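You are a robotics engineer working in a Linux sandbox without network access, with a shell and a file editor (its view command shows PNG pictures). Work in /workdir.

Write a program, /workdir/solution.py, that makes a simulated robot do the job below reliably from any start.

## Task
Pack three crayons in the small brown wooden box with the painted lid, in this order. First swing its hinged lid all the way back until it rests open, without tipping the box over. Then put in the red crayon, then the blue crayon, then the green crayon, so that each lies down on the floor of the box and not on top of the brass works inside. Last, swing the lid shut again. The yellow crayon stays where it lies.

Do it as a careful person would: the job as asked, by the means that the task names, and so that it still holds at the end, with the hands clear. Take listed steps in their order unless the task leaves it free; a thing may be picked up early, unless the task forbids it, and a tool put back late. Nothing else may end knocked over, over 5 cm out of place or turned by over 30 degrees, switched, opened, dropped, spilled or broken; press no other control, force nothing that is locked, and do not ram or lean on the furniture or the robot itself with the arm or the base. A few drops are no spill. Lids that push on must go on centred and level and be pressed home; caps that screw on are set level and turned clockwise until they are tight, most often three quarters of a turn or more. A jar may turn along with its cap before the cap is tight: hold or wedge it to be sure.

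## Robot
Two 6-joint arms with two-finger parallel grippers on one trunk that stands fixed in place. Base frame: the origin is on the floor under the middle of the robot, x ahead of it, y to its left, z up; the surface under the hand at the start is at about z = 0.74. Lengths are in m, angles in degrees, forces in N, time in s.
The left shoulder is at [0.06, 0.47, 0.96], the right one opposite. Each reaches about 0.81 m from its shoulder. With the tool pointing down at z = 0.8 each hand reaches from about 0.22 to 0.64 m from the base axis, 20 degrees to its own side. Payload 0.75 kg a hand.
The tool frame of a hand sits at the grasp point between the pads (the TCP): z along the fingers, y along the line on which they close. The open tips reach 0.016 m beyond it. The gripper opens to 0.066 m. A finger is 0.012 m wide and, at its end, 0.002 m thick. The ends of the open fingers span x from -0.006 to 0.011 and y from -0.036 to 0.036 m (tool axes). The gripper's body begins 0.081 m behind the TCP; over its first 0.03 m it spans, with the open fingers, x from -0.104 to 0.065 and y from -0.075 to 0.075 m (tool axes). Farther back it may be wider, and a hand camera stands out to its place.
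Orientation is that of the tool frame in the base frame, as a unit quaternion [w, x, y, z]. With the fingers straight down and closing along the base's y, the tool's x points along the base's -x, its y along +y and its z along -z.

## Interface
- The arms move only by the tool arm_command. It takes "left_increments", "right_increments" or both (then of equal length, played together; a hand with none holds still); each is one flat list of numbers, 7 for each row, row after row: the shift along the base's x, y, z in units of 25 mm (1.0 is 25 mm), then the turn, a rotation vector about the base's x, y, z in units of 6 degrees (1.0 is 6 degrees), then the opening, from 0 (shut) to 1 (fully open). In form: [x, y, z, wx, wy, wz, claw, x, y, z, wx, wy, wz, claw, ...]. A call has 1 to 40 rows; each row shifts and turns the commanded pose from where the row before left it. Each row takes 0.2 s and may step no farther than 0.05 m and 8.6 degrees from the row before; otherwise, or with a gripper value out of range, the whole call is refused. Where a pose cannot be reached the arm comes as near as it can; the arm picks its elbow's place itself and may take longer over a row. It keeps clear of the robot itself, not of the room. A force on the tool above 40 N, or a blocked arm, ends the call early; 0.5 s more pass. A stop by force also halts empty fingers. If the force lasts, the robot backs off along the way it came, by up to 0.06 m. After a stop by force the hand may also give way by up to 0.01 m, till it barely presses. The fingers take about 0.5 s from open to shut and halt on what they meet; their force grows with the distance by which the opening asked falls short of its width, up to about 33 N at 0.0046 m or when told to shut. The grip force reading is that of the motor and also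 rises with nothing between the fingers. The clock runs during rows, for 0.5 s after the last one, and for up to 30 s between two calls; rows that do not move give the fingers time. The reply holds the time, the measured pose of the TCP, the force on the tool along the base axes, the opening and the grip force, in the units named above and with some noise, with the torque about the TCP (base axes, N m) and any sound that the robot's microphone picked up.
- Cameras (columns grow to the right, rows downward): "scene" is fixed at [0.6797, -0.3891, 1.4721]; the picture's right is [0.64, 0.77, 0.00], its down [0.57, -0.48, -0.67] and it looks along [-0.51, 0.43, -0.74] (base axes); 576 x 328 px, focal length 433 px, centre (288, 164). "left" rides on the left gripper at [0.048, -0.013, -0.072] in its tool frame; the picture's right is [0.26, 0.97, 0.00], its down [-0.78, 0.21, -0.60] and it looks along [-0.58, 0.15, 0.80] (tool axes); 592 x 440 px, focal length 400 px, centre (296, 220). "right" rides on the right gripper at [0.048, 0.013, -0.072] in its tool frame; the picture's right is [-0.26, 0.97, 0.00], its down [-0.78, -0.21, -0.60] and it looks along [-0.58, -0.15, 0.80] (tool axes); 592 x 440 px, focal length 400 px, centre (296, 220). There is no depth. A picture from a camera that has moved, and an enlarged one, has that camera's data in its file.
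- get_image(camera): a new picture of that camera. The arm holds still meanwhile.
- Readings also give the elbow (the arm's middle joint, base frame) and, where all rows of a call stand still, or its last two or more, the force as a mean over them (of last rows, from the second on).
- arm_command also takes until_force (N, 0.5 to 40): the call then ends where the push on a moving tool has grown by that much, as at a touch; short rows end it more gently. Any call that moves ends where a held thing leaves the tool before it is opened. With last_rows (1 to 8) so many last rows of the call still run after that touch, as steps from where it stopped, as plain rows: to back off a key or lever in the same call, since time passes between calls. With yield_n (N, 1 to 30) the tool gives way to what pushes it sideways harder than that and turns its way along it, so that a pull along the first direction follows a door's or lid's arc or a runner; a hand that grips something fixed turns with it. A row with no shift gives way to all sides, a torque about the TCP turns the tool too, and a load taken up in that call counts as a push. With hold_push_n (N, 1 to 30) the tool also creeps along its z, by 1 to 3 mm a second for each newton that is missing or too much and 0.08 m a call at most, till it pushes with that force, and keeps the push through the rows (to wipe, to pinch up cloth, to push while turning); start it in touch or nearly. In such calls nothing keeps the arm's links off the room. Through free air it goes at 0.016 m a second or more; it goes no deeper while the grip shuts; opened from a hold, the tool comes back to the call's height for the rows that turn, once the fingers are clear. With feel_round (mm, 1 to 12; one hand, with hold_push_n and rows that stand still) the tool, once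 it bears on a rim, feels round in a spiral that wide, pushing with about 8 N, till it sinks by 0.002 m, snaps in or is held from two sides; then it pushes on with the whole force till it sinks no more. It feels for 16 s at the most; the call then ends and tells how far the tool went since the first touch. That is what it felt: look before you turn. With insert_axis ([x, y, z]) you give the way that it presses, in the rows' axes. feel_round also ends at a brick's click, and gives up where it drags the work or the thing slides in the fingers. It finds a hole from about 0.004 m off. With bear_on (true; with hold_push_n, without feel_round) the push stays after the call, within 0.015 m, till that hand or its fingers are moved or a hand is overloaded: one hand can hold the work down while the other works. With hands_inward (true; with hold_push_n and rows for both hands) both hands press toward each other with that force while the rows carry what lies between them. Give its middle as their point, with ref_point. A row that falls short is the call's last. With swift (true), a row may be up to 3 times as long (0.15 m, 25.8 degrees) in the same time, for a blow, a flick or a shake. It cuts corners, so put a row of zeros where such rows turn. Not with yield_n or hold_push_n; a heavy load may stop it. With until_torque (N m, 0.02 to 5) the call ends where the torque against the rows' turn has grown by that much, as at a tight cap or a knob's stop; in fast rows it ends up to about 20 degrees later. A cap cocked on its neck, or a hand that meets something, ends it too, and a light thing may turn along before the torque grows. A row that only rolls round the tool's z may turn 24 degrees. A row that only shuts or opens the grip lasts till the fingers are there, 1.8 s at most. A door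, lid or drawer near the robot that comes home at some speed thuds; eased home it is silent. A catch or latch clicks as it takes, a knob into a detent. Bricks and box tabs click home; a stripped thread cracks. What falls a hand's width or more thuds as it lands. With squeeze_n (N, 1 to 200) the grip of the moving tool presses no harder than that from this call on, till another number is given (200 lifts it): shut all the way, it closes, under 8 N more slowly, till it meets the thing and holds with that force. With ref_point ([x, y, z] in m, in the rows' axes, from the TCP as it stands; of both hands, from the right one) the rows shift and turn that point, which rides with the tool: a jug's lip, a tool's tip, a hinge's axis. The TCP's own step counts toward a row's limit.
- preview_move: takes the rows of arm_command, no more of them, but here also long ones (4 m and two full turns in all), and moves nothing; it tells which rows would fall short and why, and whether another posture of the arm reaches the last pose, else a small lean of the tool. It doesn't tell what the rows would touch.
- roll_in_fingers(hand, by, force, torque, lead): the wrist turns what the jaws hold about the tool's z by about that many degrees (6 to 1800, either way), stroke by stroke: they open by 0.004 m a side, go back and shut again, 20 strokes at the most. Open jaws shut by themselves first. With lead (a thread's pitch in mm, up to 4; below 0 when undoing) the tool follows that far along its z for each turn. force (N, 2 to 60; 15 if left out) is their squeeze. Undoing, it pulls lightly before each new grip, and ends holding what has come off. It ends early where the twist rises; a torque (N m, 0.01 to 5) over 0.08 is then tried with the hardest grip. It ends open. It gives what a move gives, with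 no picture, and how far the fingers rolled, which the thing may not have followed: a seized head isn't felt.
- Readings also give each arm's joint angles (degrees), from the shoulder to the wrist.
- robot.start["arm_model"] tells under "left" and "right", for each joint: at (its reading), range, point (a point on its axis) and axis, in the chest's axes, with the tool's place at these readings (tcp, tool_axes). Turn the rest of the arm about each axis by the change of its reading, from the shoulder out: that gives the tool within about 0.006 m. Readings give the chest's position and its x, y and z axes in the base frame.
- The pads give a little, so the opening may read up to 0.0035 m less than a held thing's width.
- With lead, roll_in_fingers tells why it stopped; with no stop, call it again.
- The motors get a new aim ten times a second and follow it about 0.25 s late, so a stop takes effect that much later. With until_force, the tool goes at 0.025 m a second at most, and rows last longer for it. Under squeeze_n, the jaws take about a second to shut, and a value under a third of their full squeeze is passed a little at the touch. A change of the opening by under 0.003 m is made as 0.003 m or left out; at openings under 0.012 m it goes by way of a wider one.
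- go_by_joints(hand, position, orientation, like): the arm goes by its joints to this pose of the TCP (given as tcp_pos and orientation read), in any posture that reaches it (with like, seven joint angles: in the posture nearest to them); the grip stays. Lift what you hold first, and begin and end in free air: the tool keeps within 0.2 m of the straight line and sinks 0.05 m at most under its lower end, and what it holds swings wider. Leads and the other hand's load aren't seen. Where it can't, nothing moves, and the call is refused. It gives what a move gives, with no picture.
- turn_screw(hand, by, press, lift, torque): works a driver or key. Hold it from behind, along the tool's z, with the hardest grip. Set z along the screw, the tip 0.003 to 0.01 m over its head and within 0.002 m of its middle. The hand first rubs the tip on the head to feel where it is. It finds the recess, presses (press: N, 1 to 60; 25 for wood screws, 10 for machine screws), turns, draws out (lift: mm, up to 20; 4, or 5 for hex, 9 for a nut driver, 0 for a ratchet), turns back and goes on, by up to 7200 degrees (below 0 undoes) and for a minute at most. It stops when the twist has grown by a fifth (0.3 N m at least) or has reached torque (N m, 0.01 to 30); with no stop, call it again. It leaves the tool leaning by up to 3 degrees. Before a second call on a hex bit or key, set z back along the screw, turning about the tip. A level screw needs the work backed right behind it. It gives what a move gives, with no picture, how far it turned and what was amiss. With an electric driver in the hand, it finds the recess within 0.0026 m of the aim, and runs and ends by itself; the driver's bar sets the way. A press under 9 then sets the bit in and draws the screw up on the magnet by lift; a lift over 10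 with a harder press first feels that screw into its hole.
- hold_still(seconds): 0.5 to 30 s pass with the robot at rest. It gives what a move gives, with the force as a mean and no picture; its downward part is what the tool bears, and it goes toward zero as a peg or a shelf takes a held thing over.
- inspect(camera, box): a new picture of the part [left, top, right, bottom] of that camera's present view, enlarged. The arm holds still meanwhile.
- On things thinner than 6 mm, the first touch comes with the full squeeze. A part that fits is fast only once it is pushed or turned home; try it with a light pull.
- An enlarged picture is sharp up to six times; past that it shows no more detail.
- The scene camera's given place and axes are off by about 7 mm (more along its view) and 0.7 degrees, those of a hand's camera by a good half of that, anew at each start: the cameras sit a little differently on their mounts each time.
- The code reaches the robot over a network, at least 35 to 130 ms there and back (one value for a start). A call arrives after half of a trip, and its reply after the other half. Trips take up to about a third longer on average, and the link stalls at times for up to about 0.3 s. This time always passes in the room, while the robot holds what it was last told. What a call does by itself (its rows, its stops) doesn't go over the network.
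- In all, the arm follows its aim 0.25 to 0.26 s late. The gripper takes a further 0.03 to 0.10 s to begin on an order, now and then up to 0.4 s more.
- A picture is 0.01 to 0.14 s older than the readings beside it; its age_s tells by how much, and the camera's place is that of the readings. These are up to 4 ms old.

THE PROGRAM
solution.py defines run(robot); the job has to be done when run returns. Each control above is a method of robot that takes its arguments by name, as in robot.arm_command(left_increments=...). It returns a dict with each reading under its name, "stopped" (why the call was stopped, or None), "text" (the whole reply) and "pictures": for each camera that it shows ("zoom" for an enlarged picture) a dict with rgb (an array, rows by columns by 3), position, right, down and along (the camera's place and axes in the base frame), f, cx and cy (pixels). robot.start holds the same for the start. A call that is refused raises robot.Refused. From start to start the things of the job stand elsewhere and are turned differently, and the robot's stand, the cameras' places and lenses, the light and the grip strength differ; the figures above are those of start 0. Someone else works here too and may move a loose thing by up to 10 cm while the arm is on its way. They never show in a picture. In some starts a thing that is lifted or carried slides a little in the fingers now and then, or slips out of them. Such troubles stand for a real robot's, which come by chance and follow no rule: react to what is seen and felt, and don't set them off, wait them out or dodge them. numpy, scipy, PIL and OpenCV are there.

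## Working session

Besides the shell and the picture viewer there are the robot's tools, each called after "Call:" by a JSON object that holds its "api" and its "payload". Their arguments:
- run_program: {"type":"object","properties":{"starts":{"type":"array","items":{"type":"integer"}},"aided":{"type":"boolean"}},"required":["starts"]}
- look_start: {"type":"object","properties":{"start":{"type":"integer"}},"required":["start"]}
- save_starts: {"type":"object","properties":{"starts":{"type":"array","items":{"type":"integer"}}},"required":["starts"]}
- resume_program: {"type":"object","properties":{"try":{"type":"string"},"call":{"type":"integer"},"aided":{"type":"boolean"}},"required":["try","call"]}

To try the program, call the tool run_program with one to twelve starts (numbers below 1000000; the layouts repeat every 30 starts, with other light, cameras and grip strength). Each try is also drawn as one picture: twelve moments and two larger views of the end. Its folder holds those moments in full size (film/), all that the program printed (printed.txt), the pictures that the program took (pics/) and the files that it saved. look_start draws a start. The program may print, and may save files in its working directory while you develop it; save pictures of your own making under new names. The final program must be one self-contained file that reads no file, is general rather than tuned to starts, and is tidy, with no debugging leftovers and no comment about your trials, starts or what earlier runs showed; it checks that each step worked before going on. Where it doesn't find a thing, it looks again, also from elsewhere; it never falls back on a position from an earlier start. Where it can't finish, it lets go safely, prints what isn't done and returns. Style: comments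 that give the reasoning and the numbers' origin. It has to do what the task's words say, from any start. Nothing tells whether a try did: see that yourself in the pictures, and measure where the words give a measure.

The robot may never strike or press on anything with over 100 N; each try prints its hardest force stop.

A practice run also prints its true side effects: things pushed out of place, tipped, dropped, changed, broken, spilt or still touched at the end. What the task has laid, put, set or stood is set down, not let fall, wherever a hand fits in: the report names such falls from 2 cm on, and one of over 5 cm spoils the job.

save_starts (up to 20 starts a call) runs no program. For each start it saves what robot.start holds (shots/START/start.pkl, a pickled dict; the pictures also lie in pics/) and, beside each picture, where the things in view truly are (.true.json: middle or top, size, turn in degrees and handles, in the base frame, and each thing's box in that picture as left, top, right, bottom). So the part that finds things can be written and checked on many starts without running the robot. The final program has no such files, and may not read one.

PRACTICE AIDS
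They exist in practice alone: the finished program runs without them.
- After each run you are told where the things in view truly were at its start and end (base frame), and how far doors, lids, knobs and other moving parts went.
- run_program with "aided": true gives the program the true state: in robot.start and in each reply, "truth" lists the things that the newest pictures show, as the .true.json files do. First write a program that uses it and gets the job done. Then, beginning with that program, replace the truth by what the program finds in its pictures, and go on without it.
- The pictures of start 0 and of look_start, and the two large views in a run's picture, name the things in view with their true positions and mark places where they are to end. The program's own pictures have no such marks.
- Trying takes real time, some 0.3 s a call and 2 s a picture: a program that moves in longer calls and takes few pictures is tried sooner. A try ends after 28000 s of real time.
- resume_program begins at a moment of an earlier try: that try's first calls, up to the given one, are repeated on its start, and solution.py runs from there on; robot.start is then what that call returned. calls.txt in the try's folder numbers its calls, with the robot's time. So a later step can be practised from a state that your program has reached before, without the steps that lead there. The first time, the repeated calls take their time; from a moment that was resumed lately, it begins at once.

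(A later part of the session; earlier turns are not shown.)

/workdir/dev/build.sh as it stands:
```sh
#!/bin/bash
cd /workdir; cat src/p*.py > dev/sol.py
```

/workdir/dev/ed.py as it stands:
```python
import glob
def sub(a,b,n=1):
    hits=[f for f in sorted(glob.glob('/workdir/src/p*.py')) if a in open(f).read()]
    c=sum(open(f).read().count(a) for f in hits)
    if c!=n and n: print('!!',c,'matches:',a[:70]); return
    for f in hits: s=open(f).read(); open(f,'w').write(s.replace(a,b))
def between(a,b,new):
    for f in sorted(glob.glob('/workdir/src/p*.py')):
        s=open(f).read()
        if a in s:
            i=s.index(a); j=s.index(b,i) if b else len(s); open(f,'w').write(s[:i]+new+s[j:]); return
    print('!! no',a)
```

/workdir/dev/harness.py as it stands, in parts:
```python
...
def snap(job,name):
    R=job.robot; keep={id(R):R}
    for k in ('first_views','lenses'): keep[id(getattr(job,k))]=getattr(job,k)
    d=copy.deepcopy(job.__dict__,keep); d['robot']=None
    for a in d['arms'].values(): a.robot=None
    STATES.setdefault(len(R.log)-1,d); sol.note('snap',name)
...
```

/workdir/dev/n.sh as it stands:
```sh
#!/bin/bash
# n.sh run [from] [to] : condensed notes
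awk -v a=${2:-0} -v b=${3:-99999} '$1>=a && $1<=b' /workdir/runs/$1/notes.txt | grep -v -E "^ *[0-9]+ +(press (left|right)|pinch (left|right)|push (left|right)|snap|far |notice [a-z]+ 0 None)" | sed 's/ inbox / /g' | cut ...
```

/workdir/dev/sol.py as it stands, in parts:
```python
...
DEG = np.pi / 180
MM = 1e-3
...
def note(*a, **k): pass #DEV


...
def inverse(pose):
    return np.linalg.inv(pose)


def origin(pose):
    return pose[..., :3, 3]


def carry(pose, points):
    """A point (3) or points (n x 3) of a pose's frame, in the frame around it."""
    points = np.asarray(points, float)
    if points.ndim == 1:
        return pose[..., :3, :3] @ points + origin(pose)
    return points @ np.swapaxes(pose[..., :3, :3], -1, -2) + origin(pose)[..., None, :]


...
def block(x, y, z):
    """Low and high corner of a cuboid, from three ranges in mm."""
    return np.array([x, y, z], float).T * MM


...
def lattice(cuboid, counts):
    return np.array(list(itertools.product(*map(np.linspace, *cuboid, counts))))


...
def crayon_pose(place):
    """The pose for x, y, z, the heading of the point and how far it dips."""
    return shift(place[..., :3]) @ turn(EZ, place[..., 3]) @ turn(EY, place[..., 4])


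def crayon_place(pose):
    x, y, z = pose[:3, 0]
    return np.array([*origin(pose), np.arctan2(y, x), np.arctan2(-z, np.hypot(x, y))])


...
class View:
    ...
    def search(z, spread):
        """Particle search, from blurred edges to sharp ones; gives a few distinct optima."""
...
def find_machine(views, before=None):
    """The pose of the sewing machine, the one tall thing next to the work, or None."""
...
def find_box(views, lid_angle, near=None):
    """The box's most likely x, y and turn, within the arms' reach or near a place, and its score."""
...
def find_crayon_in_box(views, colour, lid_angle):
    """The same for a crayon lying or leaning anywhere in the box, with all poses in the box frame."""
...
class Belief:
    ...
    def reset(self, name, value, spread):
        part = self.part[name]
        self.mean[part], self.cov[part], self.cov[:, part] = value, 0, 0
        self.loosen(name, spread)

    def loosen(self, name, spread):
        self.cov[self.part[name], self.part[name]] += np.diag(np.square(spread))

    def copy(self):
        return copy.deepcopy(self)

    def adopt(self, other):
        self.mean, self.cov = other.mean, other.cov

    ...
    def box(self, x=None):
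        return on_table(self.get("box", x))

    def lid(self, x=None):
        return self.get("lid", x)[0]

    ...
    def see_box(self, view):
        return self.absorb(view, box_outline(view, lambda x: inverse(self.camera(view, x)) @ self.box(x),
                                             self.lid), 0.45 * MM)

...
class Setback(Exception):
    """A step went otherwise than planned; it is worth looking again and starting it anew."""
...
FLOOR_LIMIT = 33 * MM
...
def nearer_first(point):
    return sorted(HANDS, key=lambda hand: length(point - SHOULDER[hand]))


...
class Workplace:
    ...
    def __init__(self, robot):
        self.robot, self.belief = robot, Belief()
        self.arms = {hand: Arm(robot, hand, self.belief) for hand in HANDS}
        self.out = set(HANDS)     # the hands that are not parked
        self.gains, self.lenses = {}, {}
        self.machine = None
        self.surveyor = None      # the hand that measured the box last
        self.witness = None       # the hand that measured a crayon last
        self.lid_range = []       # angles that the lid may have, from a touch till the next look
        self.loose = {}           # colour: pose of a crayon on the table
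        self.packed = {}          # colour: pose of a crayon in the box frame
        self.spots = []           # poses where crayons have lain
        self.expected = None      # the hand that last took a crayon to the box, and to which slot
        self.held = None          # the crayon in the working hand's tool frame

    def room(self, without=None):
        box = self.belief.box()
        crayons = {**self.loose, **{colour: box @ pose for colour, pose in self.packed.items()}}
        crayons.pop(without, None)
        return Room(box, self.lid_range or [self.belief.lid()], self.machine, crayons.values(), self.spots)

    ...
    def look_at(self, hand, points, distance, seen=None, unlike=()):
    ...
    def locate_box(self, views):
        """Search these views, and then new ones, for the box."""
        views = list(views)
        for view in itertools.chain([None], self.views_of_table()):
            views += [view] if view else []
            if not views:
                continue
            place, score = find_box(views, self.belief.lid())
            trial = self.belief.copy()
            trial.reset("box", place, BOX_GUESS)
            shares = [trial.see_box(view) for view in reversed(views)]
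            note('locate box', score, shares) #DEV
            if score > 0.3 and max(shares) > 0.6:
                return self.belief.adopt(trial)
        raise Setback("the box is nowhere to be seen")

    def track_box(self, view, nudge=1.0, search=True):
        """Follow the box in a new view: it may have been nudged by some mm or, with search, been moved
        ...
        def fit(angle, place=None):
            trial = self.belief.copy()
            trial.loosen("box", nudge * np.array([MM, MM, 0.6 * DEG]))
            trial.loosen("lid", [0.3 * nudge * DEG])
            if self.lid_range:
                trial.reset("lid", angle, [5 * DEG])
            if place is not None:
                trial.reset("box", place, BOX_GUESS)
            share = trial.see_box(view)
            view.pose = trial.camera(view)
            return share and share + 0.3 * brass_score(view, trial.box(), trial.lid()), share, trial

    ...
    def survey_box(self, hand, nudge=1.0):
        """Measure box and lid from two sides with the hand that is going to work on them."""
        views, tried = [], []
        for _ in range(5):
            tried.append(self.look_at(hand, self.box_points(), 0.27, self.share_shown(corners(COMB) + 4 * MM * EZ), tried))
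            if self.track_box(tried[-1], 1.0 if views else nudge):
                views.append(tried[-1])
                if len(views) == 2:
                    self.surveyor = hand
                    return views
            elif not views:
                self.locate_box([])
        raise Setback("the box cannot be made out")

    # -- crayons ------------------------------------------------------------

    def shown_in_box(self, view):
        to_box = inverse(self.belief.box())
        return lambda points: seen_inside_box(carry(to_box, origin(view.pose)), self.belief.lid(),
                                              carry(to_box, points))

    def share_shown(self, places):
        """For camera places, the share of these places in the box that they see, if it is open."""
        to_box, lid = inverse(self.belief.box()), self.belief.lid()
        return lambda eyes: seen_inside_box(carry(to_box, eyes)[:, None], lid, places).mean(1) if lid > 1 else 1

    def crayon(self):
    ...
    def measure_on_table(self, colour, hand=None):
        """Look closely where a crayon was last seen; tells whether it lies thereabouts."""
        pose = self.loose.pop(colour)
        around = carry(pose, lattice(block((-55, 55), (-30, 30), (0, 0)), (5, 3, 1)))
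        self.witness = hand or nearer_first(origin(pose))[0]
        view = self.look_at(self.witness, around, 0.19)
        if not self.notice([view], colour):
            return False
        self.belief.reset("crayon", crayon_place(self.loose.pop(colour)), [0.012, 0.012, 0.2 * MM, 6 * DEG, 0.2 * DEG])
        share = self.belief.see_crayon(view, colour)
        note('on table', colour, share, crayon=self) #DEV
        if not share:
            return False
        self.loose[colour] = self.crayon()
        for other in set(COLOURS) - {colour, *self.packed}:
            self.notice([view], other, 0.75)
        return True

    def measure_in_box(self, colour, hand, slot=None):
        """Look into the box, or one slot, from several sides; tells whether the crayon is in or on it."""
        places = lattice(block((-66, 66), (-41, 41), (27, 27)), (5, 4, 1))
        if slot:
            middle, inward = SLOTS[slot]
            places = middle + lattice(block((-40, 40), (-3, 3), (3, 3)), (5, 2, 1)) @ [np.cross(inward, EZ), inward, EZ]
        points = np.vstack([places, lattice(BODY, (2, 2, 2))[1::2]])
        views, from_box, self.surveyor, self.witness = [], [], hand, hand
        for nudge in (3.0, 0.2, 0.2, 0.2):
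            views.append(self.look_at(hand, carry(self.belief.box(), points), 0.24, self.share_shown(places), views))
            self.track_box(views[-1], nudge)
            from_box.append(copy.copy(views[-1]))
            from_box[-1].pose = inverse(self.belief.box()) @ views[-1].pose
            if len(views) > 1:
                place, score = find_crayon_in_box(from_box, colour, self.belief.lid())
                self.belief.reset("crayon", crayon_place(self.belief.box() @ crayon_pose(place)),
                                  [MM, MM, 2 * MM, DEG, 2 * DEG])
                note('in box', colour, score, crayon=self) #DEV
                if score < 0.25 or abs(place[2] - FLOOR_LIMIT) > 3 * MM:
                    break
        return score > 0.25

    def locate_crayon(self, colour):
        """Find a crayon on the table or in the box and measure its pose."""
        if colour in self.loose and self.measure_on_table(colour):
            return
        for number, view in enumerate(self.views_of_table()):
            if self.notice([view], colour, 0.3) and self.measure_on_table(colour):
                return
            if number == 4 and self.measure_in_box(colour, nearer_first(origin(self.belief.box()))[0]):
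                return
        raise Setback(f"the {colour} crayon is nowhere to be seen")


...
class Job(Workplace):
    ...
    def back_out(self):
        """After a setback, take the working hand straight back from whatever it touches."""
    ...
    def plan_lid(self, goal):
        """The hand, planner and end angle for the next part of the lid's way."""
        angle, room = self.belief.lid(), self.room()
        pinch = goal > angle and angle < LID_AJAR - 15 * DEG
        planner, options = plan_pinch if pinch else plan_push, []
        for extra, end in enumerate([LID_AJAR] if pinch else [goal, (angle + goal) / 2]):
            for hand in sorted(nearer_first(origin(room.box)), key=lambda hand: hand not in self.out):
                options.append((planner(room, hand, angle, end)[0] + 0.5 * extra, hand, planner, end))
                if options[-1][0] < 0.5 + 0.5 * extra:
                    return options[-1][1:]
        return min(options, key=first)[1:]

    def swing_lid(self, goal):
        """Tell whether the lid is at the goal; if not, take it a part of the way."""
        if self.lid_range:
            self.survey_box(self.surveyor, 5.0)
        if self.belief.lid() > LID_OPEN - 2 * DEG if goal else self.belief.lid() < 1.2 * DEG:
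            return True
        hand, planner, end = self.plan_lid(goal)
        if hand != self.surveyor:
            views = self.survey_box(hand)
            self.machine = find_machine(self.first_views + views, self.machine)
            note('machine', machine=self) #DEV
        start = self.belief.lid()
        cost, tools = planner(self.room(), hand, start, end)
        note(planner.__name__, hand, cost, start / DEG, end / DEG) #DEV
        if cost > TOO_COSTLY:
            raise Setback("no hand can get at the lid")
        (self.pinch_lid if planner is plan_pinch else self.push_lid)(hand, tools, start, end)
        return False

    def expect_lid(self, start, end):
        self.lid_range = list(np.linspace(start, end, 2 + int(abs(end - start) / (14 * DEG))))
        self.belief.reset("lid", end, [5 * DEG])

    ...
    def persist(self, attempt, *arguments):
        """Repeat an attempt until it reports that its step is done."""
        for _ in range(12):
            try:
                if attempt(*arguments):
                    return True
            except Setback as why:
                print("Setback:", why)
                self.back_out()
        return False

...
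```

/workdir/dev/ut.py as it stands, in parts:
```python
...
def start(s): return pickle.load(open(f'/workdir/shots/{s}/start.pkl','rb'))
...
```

```bash
cd /workdir; cat src/p3*.py; cat dev/ut.py dev/replay.py dev/t_hold.py
```

```text
# ---------------------------------------------------------------------------
# Finding things by their colours
# ---------------------------------------------------------------------------

# Range of hue in degrees and least saturation. In balanced pictures the table's hue
# is 27 to 32 and that of the box 14 to 20, or down to -10 where the window glares on it.
SHADES = {"lacquer": (-30, 23.5, 0.07), "table": (24, 37, 0.2), "brass": (40, 70, 0.12),
          "red": (-22, 10, 0.42), "blue": (198, 250, 0.3), "green": (75, 165, 0.25),
          "yellow": (37, 62, 0.4), "enamel": (165, 215, 0.09)}
TAB_POINTS = lattice(block((-16, 16), (-65, -59), (78, 78)), (6, 2, 1))
MOVED_AT_MOST = np.array([0.11, 0.11, 45 * DEG])   # by the other worker, between two looks


def ramp(x, low, high):
    return np.clip((x - low) / (high - low), 0, 1)


def green_gain(rgb):
    """The gain on green that brings the table's hue to 30 degrees; None if little table shows."""
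    red, green, blue = np.moveaxis(rgb[::3, ::3], -1, 0)
    hue = 60 * (green - blue) / np.maximum(red - blue, 1)
    wood = (blue < 0.7 * red) & (blue > 0.25 * red) & (red > 70) & (red < 245) & (np.abs(hue - 32) < 10)
    return np.median((red + blue)[wood] / 2 / green[wood]) if wood.mean() > 0.08 else None


def shade_map(view, name):
    """How much each pixel has that shade, from 0 to 1; "pale" is the log of the least channel."""
    if name not in view.shades:
        hue, saturation, value = cv2.split(cv2.cvtColor(view.rgb, cv2.COLOR_RGB2HSV))
        if name == "pale":
            shade = np.log(view.rgb.min(-1) + 10)
        elif name == "white":
            shade = ramp(saturation, 0.25, 0.15) * ramp(value, 60, 100)
        else:
            low, high, least = SHADES[name]
            # Wood turns yellower in the shade, where it is also more saturated.
            hue = hue - 13 * (saturation - 0.55) - (low + high) / 2
            shade = (ramp((high - low) / 2 - np.abs((hue + 180) % 360 - 180), -2.5, 2.5)
                     * ramp(saturation, 0.7 * least, 1.3 * least) * ramp(saturation * value, 6, 16))
        view.shades[name] = shade.astype(np.float32)
    return view.shades[name]


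def evidence(view, name, points, chance, counts=True):
    """Mean excess of a shade over chance at these points; unseen points say nothing."""
    uv = view.project(points)
    return ((sample(shade_map(view, name), uv) - chance) * (view.shows(uv, 1) & counts)).mean(-1)


def halo(view, poses, name, cuboid, gap):
    """Evidence of a shade just outside a cuboid's silhouette."""
    outer = grown(cuboid, gap)
    points = lattice(outer, (5, 5, 3))
    points = points[(np.isclose(points, outer[0]) | np.isclose(points, outer[1])).sum(1) >= 2]
    eyes = carry(inverse(poses), origin(view.pose))[:, None]
    return evidence(view, name, carry(poses, points), 0.1, ~blocked_by(grown(cuboid, gap / 3), eyes, points))


def squared(views, heading):
    """The heading near this one that the long level edges in these views share."""
    offsets = [0.0]
    for view in views:
        edges = cv2.Canny(view.rgb.clip(0, 255).astype(np.uint8), 40, 100) * (1 - view.hidden)
        lines = cv2.HoughLinesP(edges, 1, 0.25 * DEG, 40, minLineLength=60, maxLineGap=3)
        for ends in () if lines is None else lines.reshape(-1, 2, 2):
            x, y, _ = np.cross(*view.rays(ends))
            offset = (np.arctan2(y, x) - heading + 45 * DEG) % (90 * DEG) - 45 * DEG
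            offsets += [offset] * int(length(ends[1] - ends[0]) / 20) if abs(offset) < 12 * DEG else []
    return heading + np.median(offsets)


def find_machine(views, before=None):
    """The pose of the sewing machine, the one tall thing next to the work, or None."""
    head = lattice(grown(MACHINE_HEAD, -10 * MM), (3, 3, 3))
    white = np.vstack([lattice(block((-82, 82), (-180, 197), (60, 60)), (2, 8, 1)),
                       lattice(block((-25, 25), (-170, 30), (230, 230)), (2, 4, 1))])

    def score(places):
        poses = on_table(places)
        return sum(evidence(view, "enamel", carry(poses, head), 0.3)
                   - halo(view, poses, "enamel", MACHINE_HEAD, 20 * MM)
                   + 0.5 * evidence(view, "white", carry(poses, white), 0.6)
                   - evidence(view, "table", carry(poses, white), 0)
                   + halo(view, poses, "table", MACHINE_BED, 20 * MM) for view in views)

    place, value = optimise(score, scatter([0.3, -0.8, -np.pi], [0.9, 0.8, np.pi], 8000),
                            [0.04, 0.04, 0.3], rounds=7, keep=40)
    place[2] = squared([view for view in views if view.camera == "scene"], place[2])
    place, _ = optimise(score, place + scatter([-0.03, -0.03, 0], [0.03, 0.03, 0], 300), [0.005, 0.005, 0], 3)
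    return on_table(place) if value > 0.55 else before


def box_score(view, poses, lid_angle):
    """How much a picture looks like the box in each of these poses: about 0.7 at best."""
    walls = lattice(grown(BODY, -6 * MM), (5, 4, 2))
    walls = walls[(np.abs(walls[:, :2]) > 0.8 * BODY[1, :2]).any(1)]
    plain = np.vstack([lattice(block((-72, 72), (-47, -36), (80, 80)), (6, 2, 1)),
                       lattice(block((-8, 22), (-15, 47), (80, 80)), (2, 4, 1))])
    flowers = np.array([(-60, 37, 81), (-72, 15, 81), (-60, -8, 81), (-37, 28, 81), (-50, 3, 81)]) * MM
    lids, shut = poses @ lid_pose(lid_angle), lid_angle < 20 * DEG
    wood = np.concatenate([carry(poses, walls), carry(lids, plain)], axis=1)
    around = np.array([BODY[0], LID[1]]) if shut else BODY
    marks = (-evidence(view, "lacquer", carry(lids, flowers), 0.5) if shut
             else evidence(view, "brass", carry(poses, BARREL_AXIS + along_crayon(range(-40, 41, 20))), 0.2))
    body = (evidence(view, "lacquer", wood, 0.25) - 0.4 * evidence(view, "red", wood, 0)
            + 0.3 * evidence(view, "white", carry(lids, plain), 0)   # glare can bleach the whole lid
            - halo(view, poses, "lacquer", around, 12 * MM))
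    return body + ramp(body, 0, 0.2) * (0.2 * halo(view, poses, "table", around, 12 * MM) + 0.15 * marks
                                        + 0.2 * evidence(view, "brass", carry(lids, TAB_POINTS), 0.3))


def brass_score(view, box, lid_angle):
    """From -1 to 1, how well the brass of tab and barrel shows just where it should. The outline
    alone is much the same with the lid shut as with the lid gone."""
    barrel = BARREL_AXIS + (BARREL_RADIUS + MM) * EZ + along_crayon(range(-40, 41, 10))
    bare = seen_inside_box(carry(inverse(box), origin(view.pose)), lid_angle, barrel)
    return (evidence(view, "brass", carry(box, barrel), 0.5, bare) - evidence(view, "brass", carry(box, barrel), 0.5, ~bare)
            + evidence(view, "brass", carry(box @ lid_pose(lid_angle), TAB_POINTS), 0.5))


def find_box(views, lid_angle, near=None):
    """The box's most likely x, y and turn, within the arms' reach or near a place, and its score."""
    def score(places):
        return sum(box_score(view, on_table(places), lid_angle) for view in views)

    middle, half = ([0.5, 0, 0], np.array([0.3, 0.5, np.pi])) if near is None else (near, MOVED_AT_MOST)
    bounds = middle - half, middle + half
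    place, _ = optimise(score, scatter(*bounds, 4000), [0.02, 0.02, 0.4], 2, bounds)
    crowd = place + scatter([-0.035, -0.035, -half[2]], [0.035, 0.035, half[2]], 3000)
    return optimise(score, crowd, [0.006, 0.006, 0.12], keep=40)


def crayon_score(view, colour, poses, seen=None):
    """How much a picture looks like a crayon in each of these poses: 1 at best, 0 if unseen."""
    wax = along_crayon([-42, -37, -13, -6, 1, 8, 15, 22, 29, 35, 40])
    band = along_crayon([-28, -25, -22])
    axis = carry(poses, np.vstack([wax, band, along_crayon([-53, -60, 52, 59])]))
    across = unit(np.cross(poses[:, :3, 0], origin(poses) - origin(view.pose)))[:, None]
    flanks = [axis[:, 1:12:2] + side * 11 * MM * across for side in (-1, 1)]
    points = np.concatenate([axis, *flanks], axis=1)
    uv = view.project(points)
    shown = view.shows(uv, 1) & (seen(points) if seen else True)
    shade, pale = sample(shade_map(view, colour), uv), sample(shade_map(view, "pale"), uv)
    on_wax, on_band, outside = slice(0, 11), slice(11, 14), slice(14, None)
    wax_pale = (pale * shown)[:, on_wax].sum(1) / np.maximum(shown[:, on_wax].sum(1), 1)
    paper = ramp(pale[:, on_band] - wax_pale[:, None], 0.2, 1.0) * (1 - 0.5 * shade[:, on_band])
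    coloured = ((shade - 0.35) * shown)[:, on_wax].mean(1)
    return (coloured + np.clip(coloured, 0, 0.5) * ((paper - 0.3) * shown[:, on_band]).mean(1)
            - 0.8 * (shade * shown)[:, outside].mean(1))


def find_crayon_on_table(view, colour):
    """The place (as for crayon_pose) and score of the best match within the arms' reach."""
    rows, columns = np.nonzero((shade_map(view, colour) > 0.5) & (view.hidden == 0))
    spots = view.at_height(np.stack([columns, rows], axis=1), TABLE_Z + CRAYON_RADIUS)
    spots = spots[distance_to(block((150, 800), (-600, 600), (0, 1000)), spots) < 0]
    if len(spots) < 8:
        return None, 0.0
    # One seed for each 6 mm of table, so that a near blotch cannot crowd out a far crayon.
    spots = spots[np.unique(np.rint(spots / (6 * MM)), axis=0, return_index=True)[1]]
    spots = spots[::1 + len(spots) // 1200]
    seeds = np.array([[*spot, heading, 0] for spot in spots for heading in np.arange(24) * 15 * DEG])
    around = lattice(block((-40, 40), (-20, 20), (-5, -5)), (4, 2, 1))

    def score(places):
        # The cloth's flowers and leaves have the crayons' colours too, but no table around them.
        poses = crayon_pose(places)
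        return crayon_score(view, colour, poses) + 0.4 * evidence(view, "table", carry(poses, around), 1)

    return optimise(score, seeds, [4 * MM, 4 * MM, 0, 7 * DEG, 0], keep=60)


def find_crayon_in_box(views, colour, lid_angle):
    """The same for a crayon lying or leaning anywhere in the box, with all poses in the box frame."""
    def seen(view):
        return lambda points: seen_inside_box(origin(view.pose), lid_angle, points)

    def score(places):
        poses = crayon_pose(places)
        sunk = np.maximum(3 * MM - distance_to_box(carry(poses, along_crayon([-38, -12, 12, 34]))), 0).max(1)
        return np.mean([crayon_score(view, colour, poses, seen(view)) for view in views], axis=0) - 40 * sunk

    def outline(view):
        return rigid_outline(view, lambda x: inverse(view.pose) @ crayon_pose(x), lambda eye: crayon_edges(colour, eye),
                             lambda x, points: seen(view)(carry(crayon_pose(x), points)))

    lying = [[*middle, np.arctan2(*inward[:2]) + way, 0] for middle, inward in SLOTS.values() for way in (0, np.pi)]
    spread = np.array([14 * MM, 7 * MM, 5 * MM, 5 * DEG, 2 * DEG])
    crowds = (np.vstack([place + scatter(-spread * [1, 1, 0, 1, 1], spread, 250) for place in lying]),
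              scatter([-0.07, -0.05, 0.025, -np.pi, -0.8], [0.07, 0.05, 0.078, np.pi, 0.8], 20000))
    place, value = max((optimise(score, crowd, [4 * MM, 4 * MM, 4 * MM, 8 * DEG, 8 * DEG], 7, keep=50)
                        for crowd in crowds), key=lambda found: found[1])
    # Colour alone leaves the height open by a centimetre; the edges in all views settle it.
    for order in (views, views[::-1]):
        cov = np.diag(np.square([3 * MM, 3 * MM, 8 * MM, 3 * DEG, 10 * DEG]))
        for view in order:
            *fitted, share, count = fit_outline(view, outline(view), place, cov, 0.6 * MM)
            if share > 0.4 and count >= 10 and score(fitted[0][None])[0] > 0.5 * value:
                place, cov = fitted
    return place, value


def find_crayon_in_hand(view, mount, colour, held):
    """The pose (tool frame) of a crayon that was held like this and may since have slid or swivelled
    between the pads. The camera sees a swivel only faintly, so one is searched for only
    if the paper band has shifted."""
    pivot = shift(carry(inverse(held), FINGER_END.mean(0)) * EX)
    spread = np.diag(np.square([5 * MM, 0.4 * MM, 1.5 * MM, 0.6 * DEG, 3 * DEG]))

    def pose(x):
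        return held @ pivot @ crayon_pose(x * [0, 0, 1, 1, 1]) @ inverse(pivot) @ shift(x[:3] * [1, 1, 0])

    def fit(slide, swivel):
        x, _, share, _ = fit_outline(view, outline, np.array([slide * MM, 0, 0, 0, swivel * DEG]), spread, 0.2 * MM)
        return share - 0.002 * abs(swivel), x

    outline = rigid_outline(view, lambda x: inverse(mount) @ pose(x), lambda eye: crayon_edges(colour, eye))
    share, x = fit(0, 0)
    if share < 0.55 or abs(x[0]) > 1.3 * MM:
        share, x = max((fit(slide, swivel) for slide in (-15, 0, 15) for swivel in range(-40, 41, 8)), key=first)
    return pose(x) if share > 0.4 else held
import sys; sys.path.insert(0,'/workdir/dev')
import sol
from sol import *
import pickle,json,time
from PIL import Image
np.set_printoptions(suppress=True,linewidth=220,precision=4)
def readpose(o,h):
    w,x,y,z=o[h+'_orientation']; T=shift(o[h+'_tcp_pos']); T[:3,:3]=Rotation.from_quat([x,y,z,w]).as_matrix(); return T
def things(s): return json.load(open(f'/workdir/shots/{s}/pics/000_scene.true.json'))['things']
def truebox(T):
    b=[t for t in T if t['name']=='music box'][0]
    return shift([*b['centre'][:2],0.74])@turn(EZ,b['yaw']*DEG)
def draw(view,outline,x,im=None,col=None):
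    if im is None: im=np.clip(view.rgb,0,255).astype(np.uint8).copy()
    place,n,k,w=outline(x); uv=view.pixels(place(x))
    for p,kk in zip(uv,k): cv2.circle(im,tuple((p*16).astype(int)),14,col or [(255,0,255),(0,255,255),(0,0,255),(255,0,0),(0,255,0),(0,255,0),(0,255,0),(255,0,255),(255,255,0)][kk],-1,cv2.LINE_AA,4)
    return im
def label(im,t): cv2.putText(im,t,(3,14),0,0.5,(0,0,0),3,cv2.LINE_AA); cv2.putText(im,t,(3,14),0,0.5,(255,255,0),1,cv2.LINE_AA); return im
def tile(ims,cols,sc=1,out='/workdir/tmp/a.png'):
    ims=[cv2.resize(i,None,fx=sc,fy=sc,interpolation=cv2.INTER_AREA if sc<1 else cv2.INTER_CUBIC) for i in ims]
    h=max(i.shape[0] for i in ims); w=max(i.shape[1] for i in ims); W=np.zeros((h*((len(ims)+cols-1)//cols),w*cols,3),np.uint8)
    for k,i in enumerate(ims): W[k//cols*h:k//cols*h+i.shape[0],k%cols*w:k%cols*w+i.shape[1]]=i if i.ndim==3 else i[...,None]
    Image.fromarray(W).save(out)
def start(s): return pickle.load(open(f'/workdir/shots/{s}/start.pkl','rb'))
def truth(s):
    s%=30; T=things(s)
    C=[shift(t['centre'])@turn(EZ,(t['yaw']+90)*DEG) for t in T if t['name']=='wax crayon']
    if s==3: C.append(shift([.445,.445,.745])@turn(EZ,45*DEG)@shift([-.078-.222,-.715+.635,0])@turn(EZ,np.pi))
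    return dict(zip(('red','blue','green','yellow'),C),box=truebox(T),machine=C[3]@turn(EZ,np.pi)@shift([.222,-.635,-.005]))
"""replay.py run [cols scale idx...]: rerun sol on a log; overlay the fits at these calls"""
from ut import *
import glob,harness,os
d=glob.glob(f'/workdir/runs/{sys.argv[1]}')[0]; L=pickle.load(open(d+'/log.pkl','rb'))
want=set()
for a in sys.argv[4:]:
    lo,hi=(a.split('-')*2)[:2]; want|=set(range(int(lo),int(hi)+1))
class End(BaseException): pass
class Play:
    class Refused(Exception): pass
    def __init__(s): s.start=L[0][2]; s.i=0; s.last=L[0][2]
    def __getattr__(s,n):
        def call(**k):
            pic=n in('get_image','inspect')
            if s.i+1>=len(L) or (want and s.i>max(want)+1): raise End
            if not pic and L[s.i+1][0] in('get_image','inspect'): return s.last
            while True:
                s.i+=1
                if s.i>=len(L): raise End
                if not pic: s.last=L[s.i][2]; return s.last
                if L[s.i][0]==n and L[s.i][1]['camera']==k['camera']: return L[s.i][2]
                if L[s.i][0] in('get_image','inspect'): print('DIVERGED at',s.i); raise End
                for a in J[0].arms.values(): a.read(L[s.i][2])
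        return call
P=Play(); ims={}; J=[]
wi=sol.Workplace.__init__
def w2(s,r): J.append(s); wi(s,r)
sol.Workplace.__init__=w2
vi=sol.View.__init__
def v2(s,*a,**k): vi(s,*a,**k); s.idx=P.i
sol.View.__init__=v2
ff=sol.fit_outline
def f2(view,outline,mean,cov,*a,**k):
    r=ff(view,outline,mean,cov,*a,**k)
    if view.idx in want:
        kinds=outline(r[0])[2]; key=(view.idx,view.camera,'f' if len(kinds) and kinds.max()==0 else 'c' if len(kinds) and kinds.max()>4 else 'b')
        if key[2]!='f' and (key not in ims or r[2]>ims[key][0]+.12):
            im=((np.clip(view.rgb,0,255)/255)**.7*255).astype(np.uint8); im[cv2.morphologyEx(view.hidden,cv2.MORPH_GRADIENT,np.ones((2,2),np.uint8))>0]=(90,90,255)
            draw(view,outline,mean,im,(255,0,255)); draw(view,outline,r[0],im,(0,255,0)); ims[key]=(r[2],label(im,f'{key} {r[2]:.2f}'))
    return r
sol.fit_outline=f2
os.chdir('/workdir/tmp')
try: harness.run(P)
except End: pass
if ims: tile([i for _,i in ims.values()],int(sys.argv[2]),float(sys.argv[3]))
from ut import *
def job_at(run,call):
    S=pickle.load(open(f'/workdir/runs/{run}/states.pkl','rb')); k=max(k for k in S if k<=call)
    job=sol.Job.__new__(sol.Job); job.lid_range=[]; job.__dict__.update(S[k]); return job
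def view_at(job,L,i,cam):
    j=max(k for k in range(i+1) if 'left_tcp_pos' in L[k][2])
    for a in job.arms.values(): a.read(L[j][2])
    return job.develop(L[i][2]['pictures'][cam],cam)
if __name__=='__main__':
    run='027_start23'; L=pickle.load(open(f'/workdir/runs/{run}/log.pkl','rb')); ims=[]
    for i in (154,):
        job=job_at(run,i); view=view_at(job,L,i,'right'); hand='right'
        for pitch in (0,5,10,15):
            trial=job.belief.copy(); g=carry(inverse(job.held),[PAD_MIDDLE,0,.013])
            H=job.held@shift(g)@turn(EY,pitch*DEG)@shift(-g)
            trial.reset("crayon", 0, [5 * MM, 0.4 * MM, 2.5 * MM, 0.6 * DEG, 4 * DEG])
            out=rigid_outline(view, lambda x: inverse(trial.camera(view, x)) @ trial.tool(hand, view.q, x) @ H@crayon_pose(trial.get('crayon',x)), lambda eye: crayon_edges('green', eye))
            m,c,share,count=fit_outline(view,out,trial.mean,trial.cov,.4*MM)
            print(pitch,share,count,trial.get('crayon',m)/[MM,MM,MM,DEG,DEG])
            im=draw(view,out,trial.mean,col=(255,0,0)); im=draw(view,out,m,im); im[view.hidden>0]//=2; ims.append(im[:240,150:350])
    tile(ims,4,1.6)
```

```bash
cd /workdir/dev; export OMP_NUM_THREADS=1; python replay.py 032_start15 3 0.75 0-14 32 2>&1 | tail -3
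```

```text
calls 35 cpu 38
```

View /workdir/tmp/a.png

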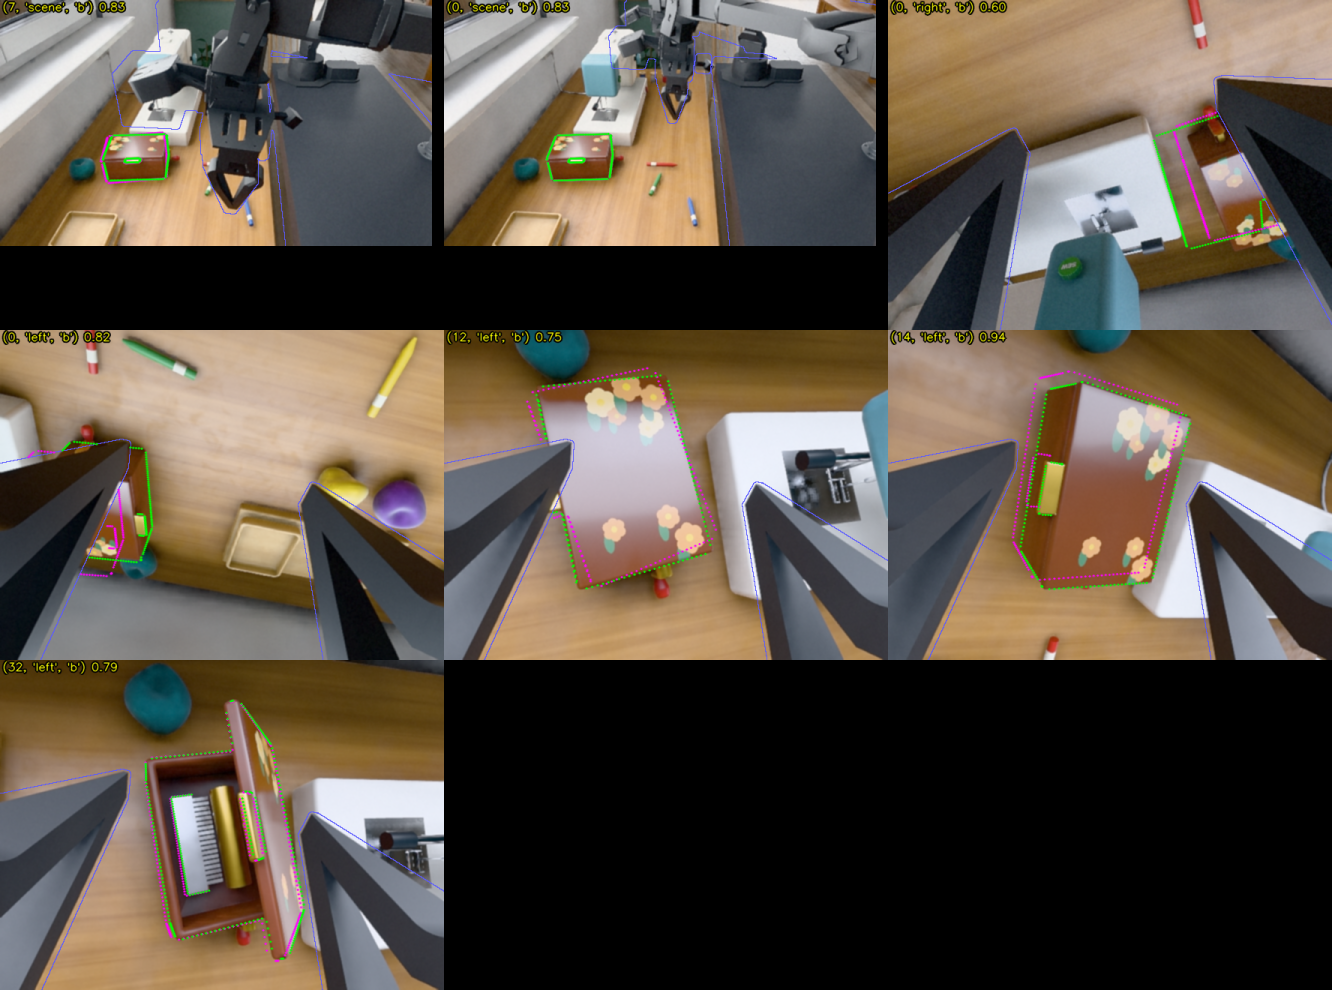

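```bash
cd /workdir/dev; W=170 ./n.sh 032_start17 | grep -E "retry|Setb|Done|direct|relay|entry|plan_|risk|cost|inserted|down|laid|pushed" ; echo; W=170 ./n.sh 032_start23 45 110 | grep -v track
```

```text
 14 plan_pinch right 3.74 0.106 55
 24 retry [38.9 59.4 42.4 -24.2 52.1 92.2]
 26 retry [36.6 53.3 41.5 -3.1 54.8 81.8]
 28 ## Setback: stopped in row 7 (right hand): the force on the tool passed its limit at 40 N (the readings are from after the stop); the commanded pose is now the measur
 41 plan_pinch left 0.94 39.8 55
 65 plan_push right 0.655 54.1 100
 73 pushed miss [2.7 -1.8 2.1] 0.4 F [-5.7 -10.2 2.7]
 79 ## Done: open the lid
 81 direct red 0.768 right rear [-0.341 7.58 -29.9] 1.35
 86 down miss [0 -0.5 -1] 0.2 F [-8.3 -11.9 7.1]
 88 entry 0.747 [-0.522 46.5 -22.9 52.4]
 96 inserted box [577 -42 31] lid 99.9 /[100] err [-2.9 -2.2] -0.1 TILT 1 [-20 37.7 62.8 174 46.5] err [-0.9 -0.3 1.8] yaw -18 dip 46/50 true [-22 35 61] z [24 99] miss [
105 ## Done: pack the red crayon
108 direct blue 3.44 right front [-0.65 -17.4 -31.7] 0.308
110 relay 0.624 left right [-0.233 -2.36 -18.6] -7.1 [0.394 0.039 0.745 1.45 -0]
116 down miss [-0.6 0.2 -0.9] 0.9 F [2.1 -0.4 10.1]
121 laid miss [-1.5 0.8 -0.7] 0.4 F [-1.3 0.9 9.1]
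126 direct blue 0.848 right front [-0.56 7.05 -35] -1.46
137 down miss [1.2 1 -0.8] 0.3 F [-11.5 -14.1 3.8]
139 entry 0.793 [0.455 44.5 4.11 41.4]
145 retry [40.2 56 38.8 -13.8 49.9 18.5]
147 retry [40.2 55.7 39.6 -13.7 49.2 18.4]
149 ## Setback: stopped in row 8 (right hand): the force on the tool passed its limit at 40 N (the readings are from after the stop); the commanded pose is now the measur
150 retry [40.1 53.2 41.3 -13.7 48.8 18.5]
152 entry 0.811 [0.717 45.1 3.99 42.5]
162 inserted box [576 -43 30] lid 99.8 /[100] err [-3.3 -2.2] -0.6 [-10.4 -40.8 57.2 180 45.1] err [0.9 -1 0.2] yaw 2 dip 45/43 true [-14 -41 57] z [22 91] miss [-0.1 0.9
171 ## Done: pack the blue crayon
174 direct green 3.21 right far end [-1 16.4 -35] -2.4
176 relay 1.22 left right [-0.669 1.76 -21.8] 0.946 [0.321 0.0876 0.745 1.47 -0]
184 down miss [0.3 0.4 -2.6] 1.0 F [1.2 -0.9 7.9]
189 laid miss [1.1 -1.1 0.3] 0.7 F [-3.6 5.8 7.5]
194 direct green 2.01 right far end [-0.705 19.2 -35] 0.118
202 down miss [0.8 -1.1 -1.2] 0.2 F [-8.7 -17.6 5.4]
204 entry 1.62 [-0.227 40.6 10.2 47]
212 inserted box [577 -42 30] lid 99.7 /[100] err [-1.3 -1.3] -0.7 [-67.4 -7.4 54.9 -89.8 40.5] err [-2.8 -2.2 -2.1] yaw 6 dip 41/40 true [-65 -8 57] z [24 90] miss [0.1 
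243 ## Done: pack the green crayon
243 plan_push right 0.107 99.9 0
251 pushed miss [1.4 1.5 3.4] 0.5 F [-13.8 -13.3 3.2]
257 ## Done: shut the lid

 58 machine[0.607 -0.358 0.713] true [0.602, -0.365, 0.876] 0.0
 58 plan_push right 0.19 54.9 100
 66 pushed miss [1.5 -1.3 1.4] 0.3 F [-12.8 -14.4 1.5]
 72 ## Done: open the lid
 74 notice red 1 [0.319 -0.113 0.745 0.601 0]
 74 on table red 1 [-259 45 5 -4.7 0] err [5.8 -1.9 0] yaw 0 dip 0/0
 74 notice blue -0.0421 [0.164 -0.141 0.745 1.72 0]
 74 direct red 0.604 right rear [-0.741 -3.65 -33.8] -4.64
 77 hover 0.925 [-260 45.7 5 -4.7 0] err [4.8 -1.8 0] yaw 0 dip 0/0
 79 down miss [-0.5 0.5 -0.6] 0.2 F [-1.8 -1 10]
 80 grip 0.0095 miss [-0.6 1 -0.4] 0.2 F [-3.8 -5.6 -0.3]
 81 entry 0.453 [-0.614 43.2 -29.3 50.3]
 86 hold [2.7 0.3 13.1 0.2 -16.7] [8.8 33.4 123 161 56.6] err [1.2 -6.1 1.1] yaw -35 dip 57/73 true [15 34 122] z [78 165]
 86 ## Setback: the red crayon has slid in the fingers
 87 entry 2.58 [-0.963 50 -17.2 54]
 92 hold [0 -0 0.2 0 -0.1] [-2.7 28.3 136 176 50.5] err [1.5 -4.5 1.9] yaw -13 dip 51/60 true [2 27 134] z [92 176]
 94 hold [-0.1 0 0.8 0 -1] [-15.7 33.6 90.6 176 50.8] err [2.2 -4.4 3.6] yaw -13 dip 51/59 true [-13 33 87] z [45 129]
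 96 inserted box [552 12 39] lid 99.5 /[100] err [1.8 -6.5] -0.4 [-18.4 38.3 79.8 173 51.5] err [2.2 -4.4 3.8] yaw -15 dip 51/60 true [-15 37 76] z [34 118] miss [5.3 2.1
106 in box red 0.984 [11.7 38.2 35 178 -1.4] err [3.9 -5.2 10] yaw 1 dip -1/0 true [14 40 25] z [20 31]
108 in box red 0.972 [18.1 41.9 26.1 177 1.9] err [6.5 1.8 1.1] yaw 1 dip 2/0 true [14 40 25] z [20 31]
108 ## Done: pack the red crayon
```

```bash
cd /workdir/dev; cat > e1.py <<'EOF'
from ed import *
sub('''    def copy(self):
        return copy.deepcopy(self)
''','''    def forget(self, name):
        """Go back to what was known of this part at the start."""
        part = self.part[name]
        self.reset(name, 0, 0 * self.mean[part])
        self.cov[part, part] = Belief().cov[part, part]

    def copy(self):
        return copy.deepcopy(self)
''')
sub('''        self.surveyor = None      # the hand that measured the box last
''','''        self.calibrated = set()   # the hands whose errors have been measured on the box
        self.surveyor = None      # the hand that measured the box last
''')
between('''            place, score = find_box(views, self.belief.lid())
''','''        raise Setback("the box is nowhere''','''            place, score = find_box(views, self.belief.lid())
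            trial = self.belief.copy()
            trial.reset("box", place, BOX_GUESS)
            # A hand's chance glimpse of the box may fit falsely, so nothing is learnt from it.
            shares = [(trial if view.camera == "scene" else trial.copy()).see_box(view) for view in reversed(views)]
            note('locate box', score, shares) #DEV
            if score > 0.3 and max(shares) > 0.6:
                return self.belief.adopt(trial)
''')
sub('''                if len(views) == 2:
                    self.surveyor = hand
                    return views
            elif not views:
                self.locate_box([])
        raise Setback("the box cannot be made out")
''','''                if len(views) == 2:
                    self.surveyor = hand
                    self.calibrated.add(hand)
                    return views
            elif len(tried) - len(views) == 2:
                self.doubt([hand])
                views = []
            elif not views:
                self.locate_box([])
        raise Setback("the box cannot be made out")

    def doubt(self, cameras):
        """Drop the calibration of these cameras, in case a false fit has spoilt it."""
        for camera in cameras:
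            self.belief.forget((camera, "joints") if camera in HANDS else camera)
        self.belief.loosen("box", np.multiply(BOX_GUESS, 0.5))
        self.calibrated -= set(cameras)
        self.surveyor = self.witness = None
''')
sub('''        for _ in range(5):
            tried.append(''','''        for _ in range(6):
            tried.append(''')
sub('''        pose = self.loose.pop(colour)
        around = carry(pose, lattice(block((-55, 55), (-30, 30), (0, 0)), (5, 3, 1)))
        self.witness = hand or nearer_first(origin(pose))[0]
        view = self.look_at(self.witness, around, 0.19)
''','''        hand = hand or nearer_first(origin(self.loose[colour]))[0]
        if hand not in self.calibrated:
            self.survey_box(hand, 0.3)
        around = carry(self.loose.pop(colour), lattice(block((-55, 55), (-30, 30), (0, 0)), (5, 3, 1)))
        view, self.witness = self.look_at(hand, around, 0.19), hand
''')
sub('''        if self.lid_range:
            self.survey_box(self.surveyor, 5.0)
''','''        if self.lid_range:
            self.survey_box(self.surveyor or nearer_first(origin(self.belief.box()))[0], 5.0)
''')
between('''            for hand in sorted(nearer_first(origin(room.box))''','''        return min(options, key=first)[1:]''','''            for hand in sorted(nearer_first(origin(room.box)), key=lambda hand: hand != self.surveyor):
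                cost, tools = planner(room, hand, angle, end)
                options.append((cost + 0.5 * extra + 0.3 * (hand != self.surveyor), hand, tools, pinch, end))
                if cost < 0.5:
                    return options[-1]
''')
sub('''        return min(options, key=first)[1:]''','''        return min(options, key=first)''')
sub('''        """The hand, planner and end angle for the next part of the lid's way."""''','''        """The next part of the lid's way: cost, hand, tool poses, whether by the tab, and the end angle."""''')
between('''        hand, planner, end = self.plan_lid(goal)''','''    def expect_lid''','''        cost, hand, tools, pinch, end = self.plan_lid(goal)
        note('plan lid', pinch, hand, cost, self.belief.lid() / DEG, end / DEG) #DEV
        if hand != self.surveyor:
            self.first_views += self.survey_box(hand) if len(self.first_views) < 9 else self.survey_box(hand)[:0]
            self.machine = find_machine(self.first_views, self.machine)
            note('machine', machine=self) #DEV
        elif cost > TOO_COSTLY:
            raise Setback("no hand can get at the lid")
        else:
            (self.pinch_lid if pinch else self.push_lid)(hand, tools, self.belief.lid(), end)
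        return False

''')
between('''        for _ in range(12):
            try:
                if attempt''','''        return False

    def do(''','''        setbacks = 0
        for _ in range(18):
            try:
                if attempt(*arguments):
                    return True
            except Setback as why:
                print("Setback:", why)
                self.back_out()
                setbacks += 1
                if setbacks >= 3 and self.held is None:
                    self.doubt([*HANDS, "scene"])
                    setbacks = 0
''')
EOF
python e1.py; grep -n "first_views" ../src/*.py
```

```text
../src/p7_job.py:136:        self.first_views = views + [self.picture(hand) for hand in HANDS]
../src/p7_job.py:137:        self.machine = find_machine(self.first_views, self.machine)
../src/p7_job.py:356:            self.first_views += self.survey_box(hand) if len(self.first_views) < 9 else self.survey_box(hand)[:0]
../src/p7_job.py:357:            self.machine = find_machine(self.first_views, self.machine)
../src/p7_job.py:483:        views = self.first_views[:2] + [self.picture("scene")]
```

```bash
cd /workdir/dev; cat > e1.py <<'EOF'
from ed import *
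sub('''self.first_views += self.survey_box(hand) if len(self.first_views) < 9 else self.survey_box(hand)[:0]''','''self.first_views = self.first_views[:10] + self.survey_box(hand)''')
sub('first_views','overviews',0)
between('''        views, from_box, self.surveyor, self.witness = [], [], hand, hand''','''    def locate_crayon''','''        views, from_box = [], []
        for _ in range(4):
            views.append(self.look_at(hand, carry(self.belief.box(), points), 0.24, self.share_shown(places), views))
            if not self.track_box(views[-1], 0.2 if from_box else 3.0):
                self.survey_box(hand, 3.0)
                continue
            self.surveyor = self.witness = hand
            from_box.append(copy.copy(views[-1]))
            from_box[-1].pose = inverse(self.belief.box()) @ views[-1].pose
            if len(from_box) > 1:
                place, score = find_crayon_in_box(from_box, colour, self.belief.lid())
                self.belief.reset("crayon", crayon_place(self.belief.box() @ crayon_pose(place)),
                                  [MM, MM, 2 * MM, DEG, 2 * DEG])
                note('in box', colour, score, crayon=self) #DEV
                if score < 0.25 or abs(place[2] - FLOOR_LIMIT) > 3 * MM:
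                    break
        if len(from_box) < 2:
            raise Setback("the inside of the box cannot be made out")
        return score > 0.25

''')
EOF
python e1.py; ./build.sh; sed -i "s/'first_views'/'overviews'/" harness.py; grep -h "in box" ../runs/0[23]*/notes.txt | sed 's/inbox//g' | python -c "
import sys,re
R=[]
for l in sys.stdin:
    m=re.search(r'in box (\w+) (\S+)\s+\[(.*?)\] err.*true\s+\[(.*?)\]',l)
    if m:
        a=list(map(float,m[3].split())); t=list(map(float,m[4].split())); R.append((t[2],a[2],m[1],float(m[2]),a[0],a[1],a[4]))
R.sort()
print(' '.join(f'{r[0]:.0f}:{r[1]:.0f}{r[2][0]}' for r in R))
"
```

```text
25:23g 25:23b 25:23b 25:23r 25:24r 25:24r 25:24b 25:24b 25:24r 25:24b 25:24b 25:24g 25:24r 25:24g 25:24r 25:24r 25:24r 25:24b 25:24b 25:24g 25:25g 25:25b 25:25g 25:25b 25:25g 25:25r 25:25b 25:25b 25:25b 25:25g 25:26g 25:26g 25:26r 25:26r 25:26g 25:26r 25:26b 25:26b 25:26b 25:26g 25:27b 25:27b 25:27b 25:27g 25:27r 25:27g 25:27g 25:27b 25:27b 25:27r 25:27g 25:28r 25:28b 25:28r 25:28g 25:28g 25:29b 25:29r 25:29g 25:29b 25:29b 25:29b 25:29g 25:30r 25:30b 25:30r 25:30r 25:30g 25:31g 25:31r 25:31r 25:31b 25:32g 25:32r 25:35r 25:35r 25:37g 25:79g 41:41g 41:41g 41:41g 41:42g 41:42g 41:42g 41:42g 41:42g 41:42g 41:42g 41:42g 41:42g 41:43g 41:44g 42:28g 42:32g 42:33g 42:34g 42:34g 42:37g 42:38g 42:39g 42:42g 42:42g 42:42g 42:42g 42:42g 42:42g 42:42g 42:42g 42:43g 42:43g 42:43g 42:43g 42:43g 42:43g 42:43g 42:44g 42:44g 42:44g 43:30g 43:32g 43:34g 43:37g 43:42g 43:43g 43:44g 43:44g 43:44g 44:44g 44:45g 44:45g 44:45g 44:46g
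```

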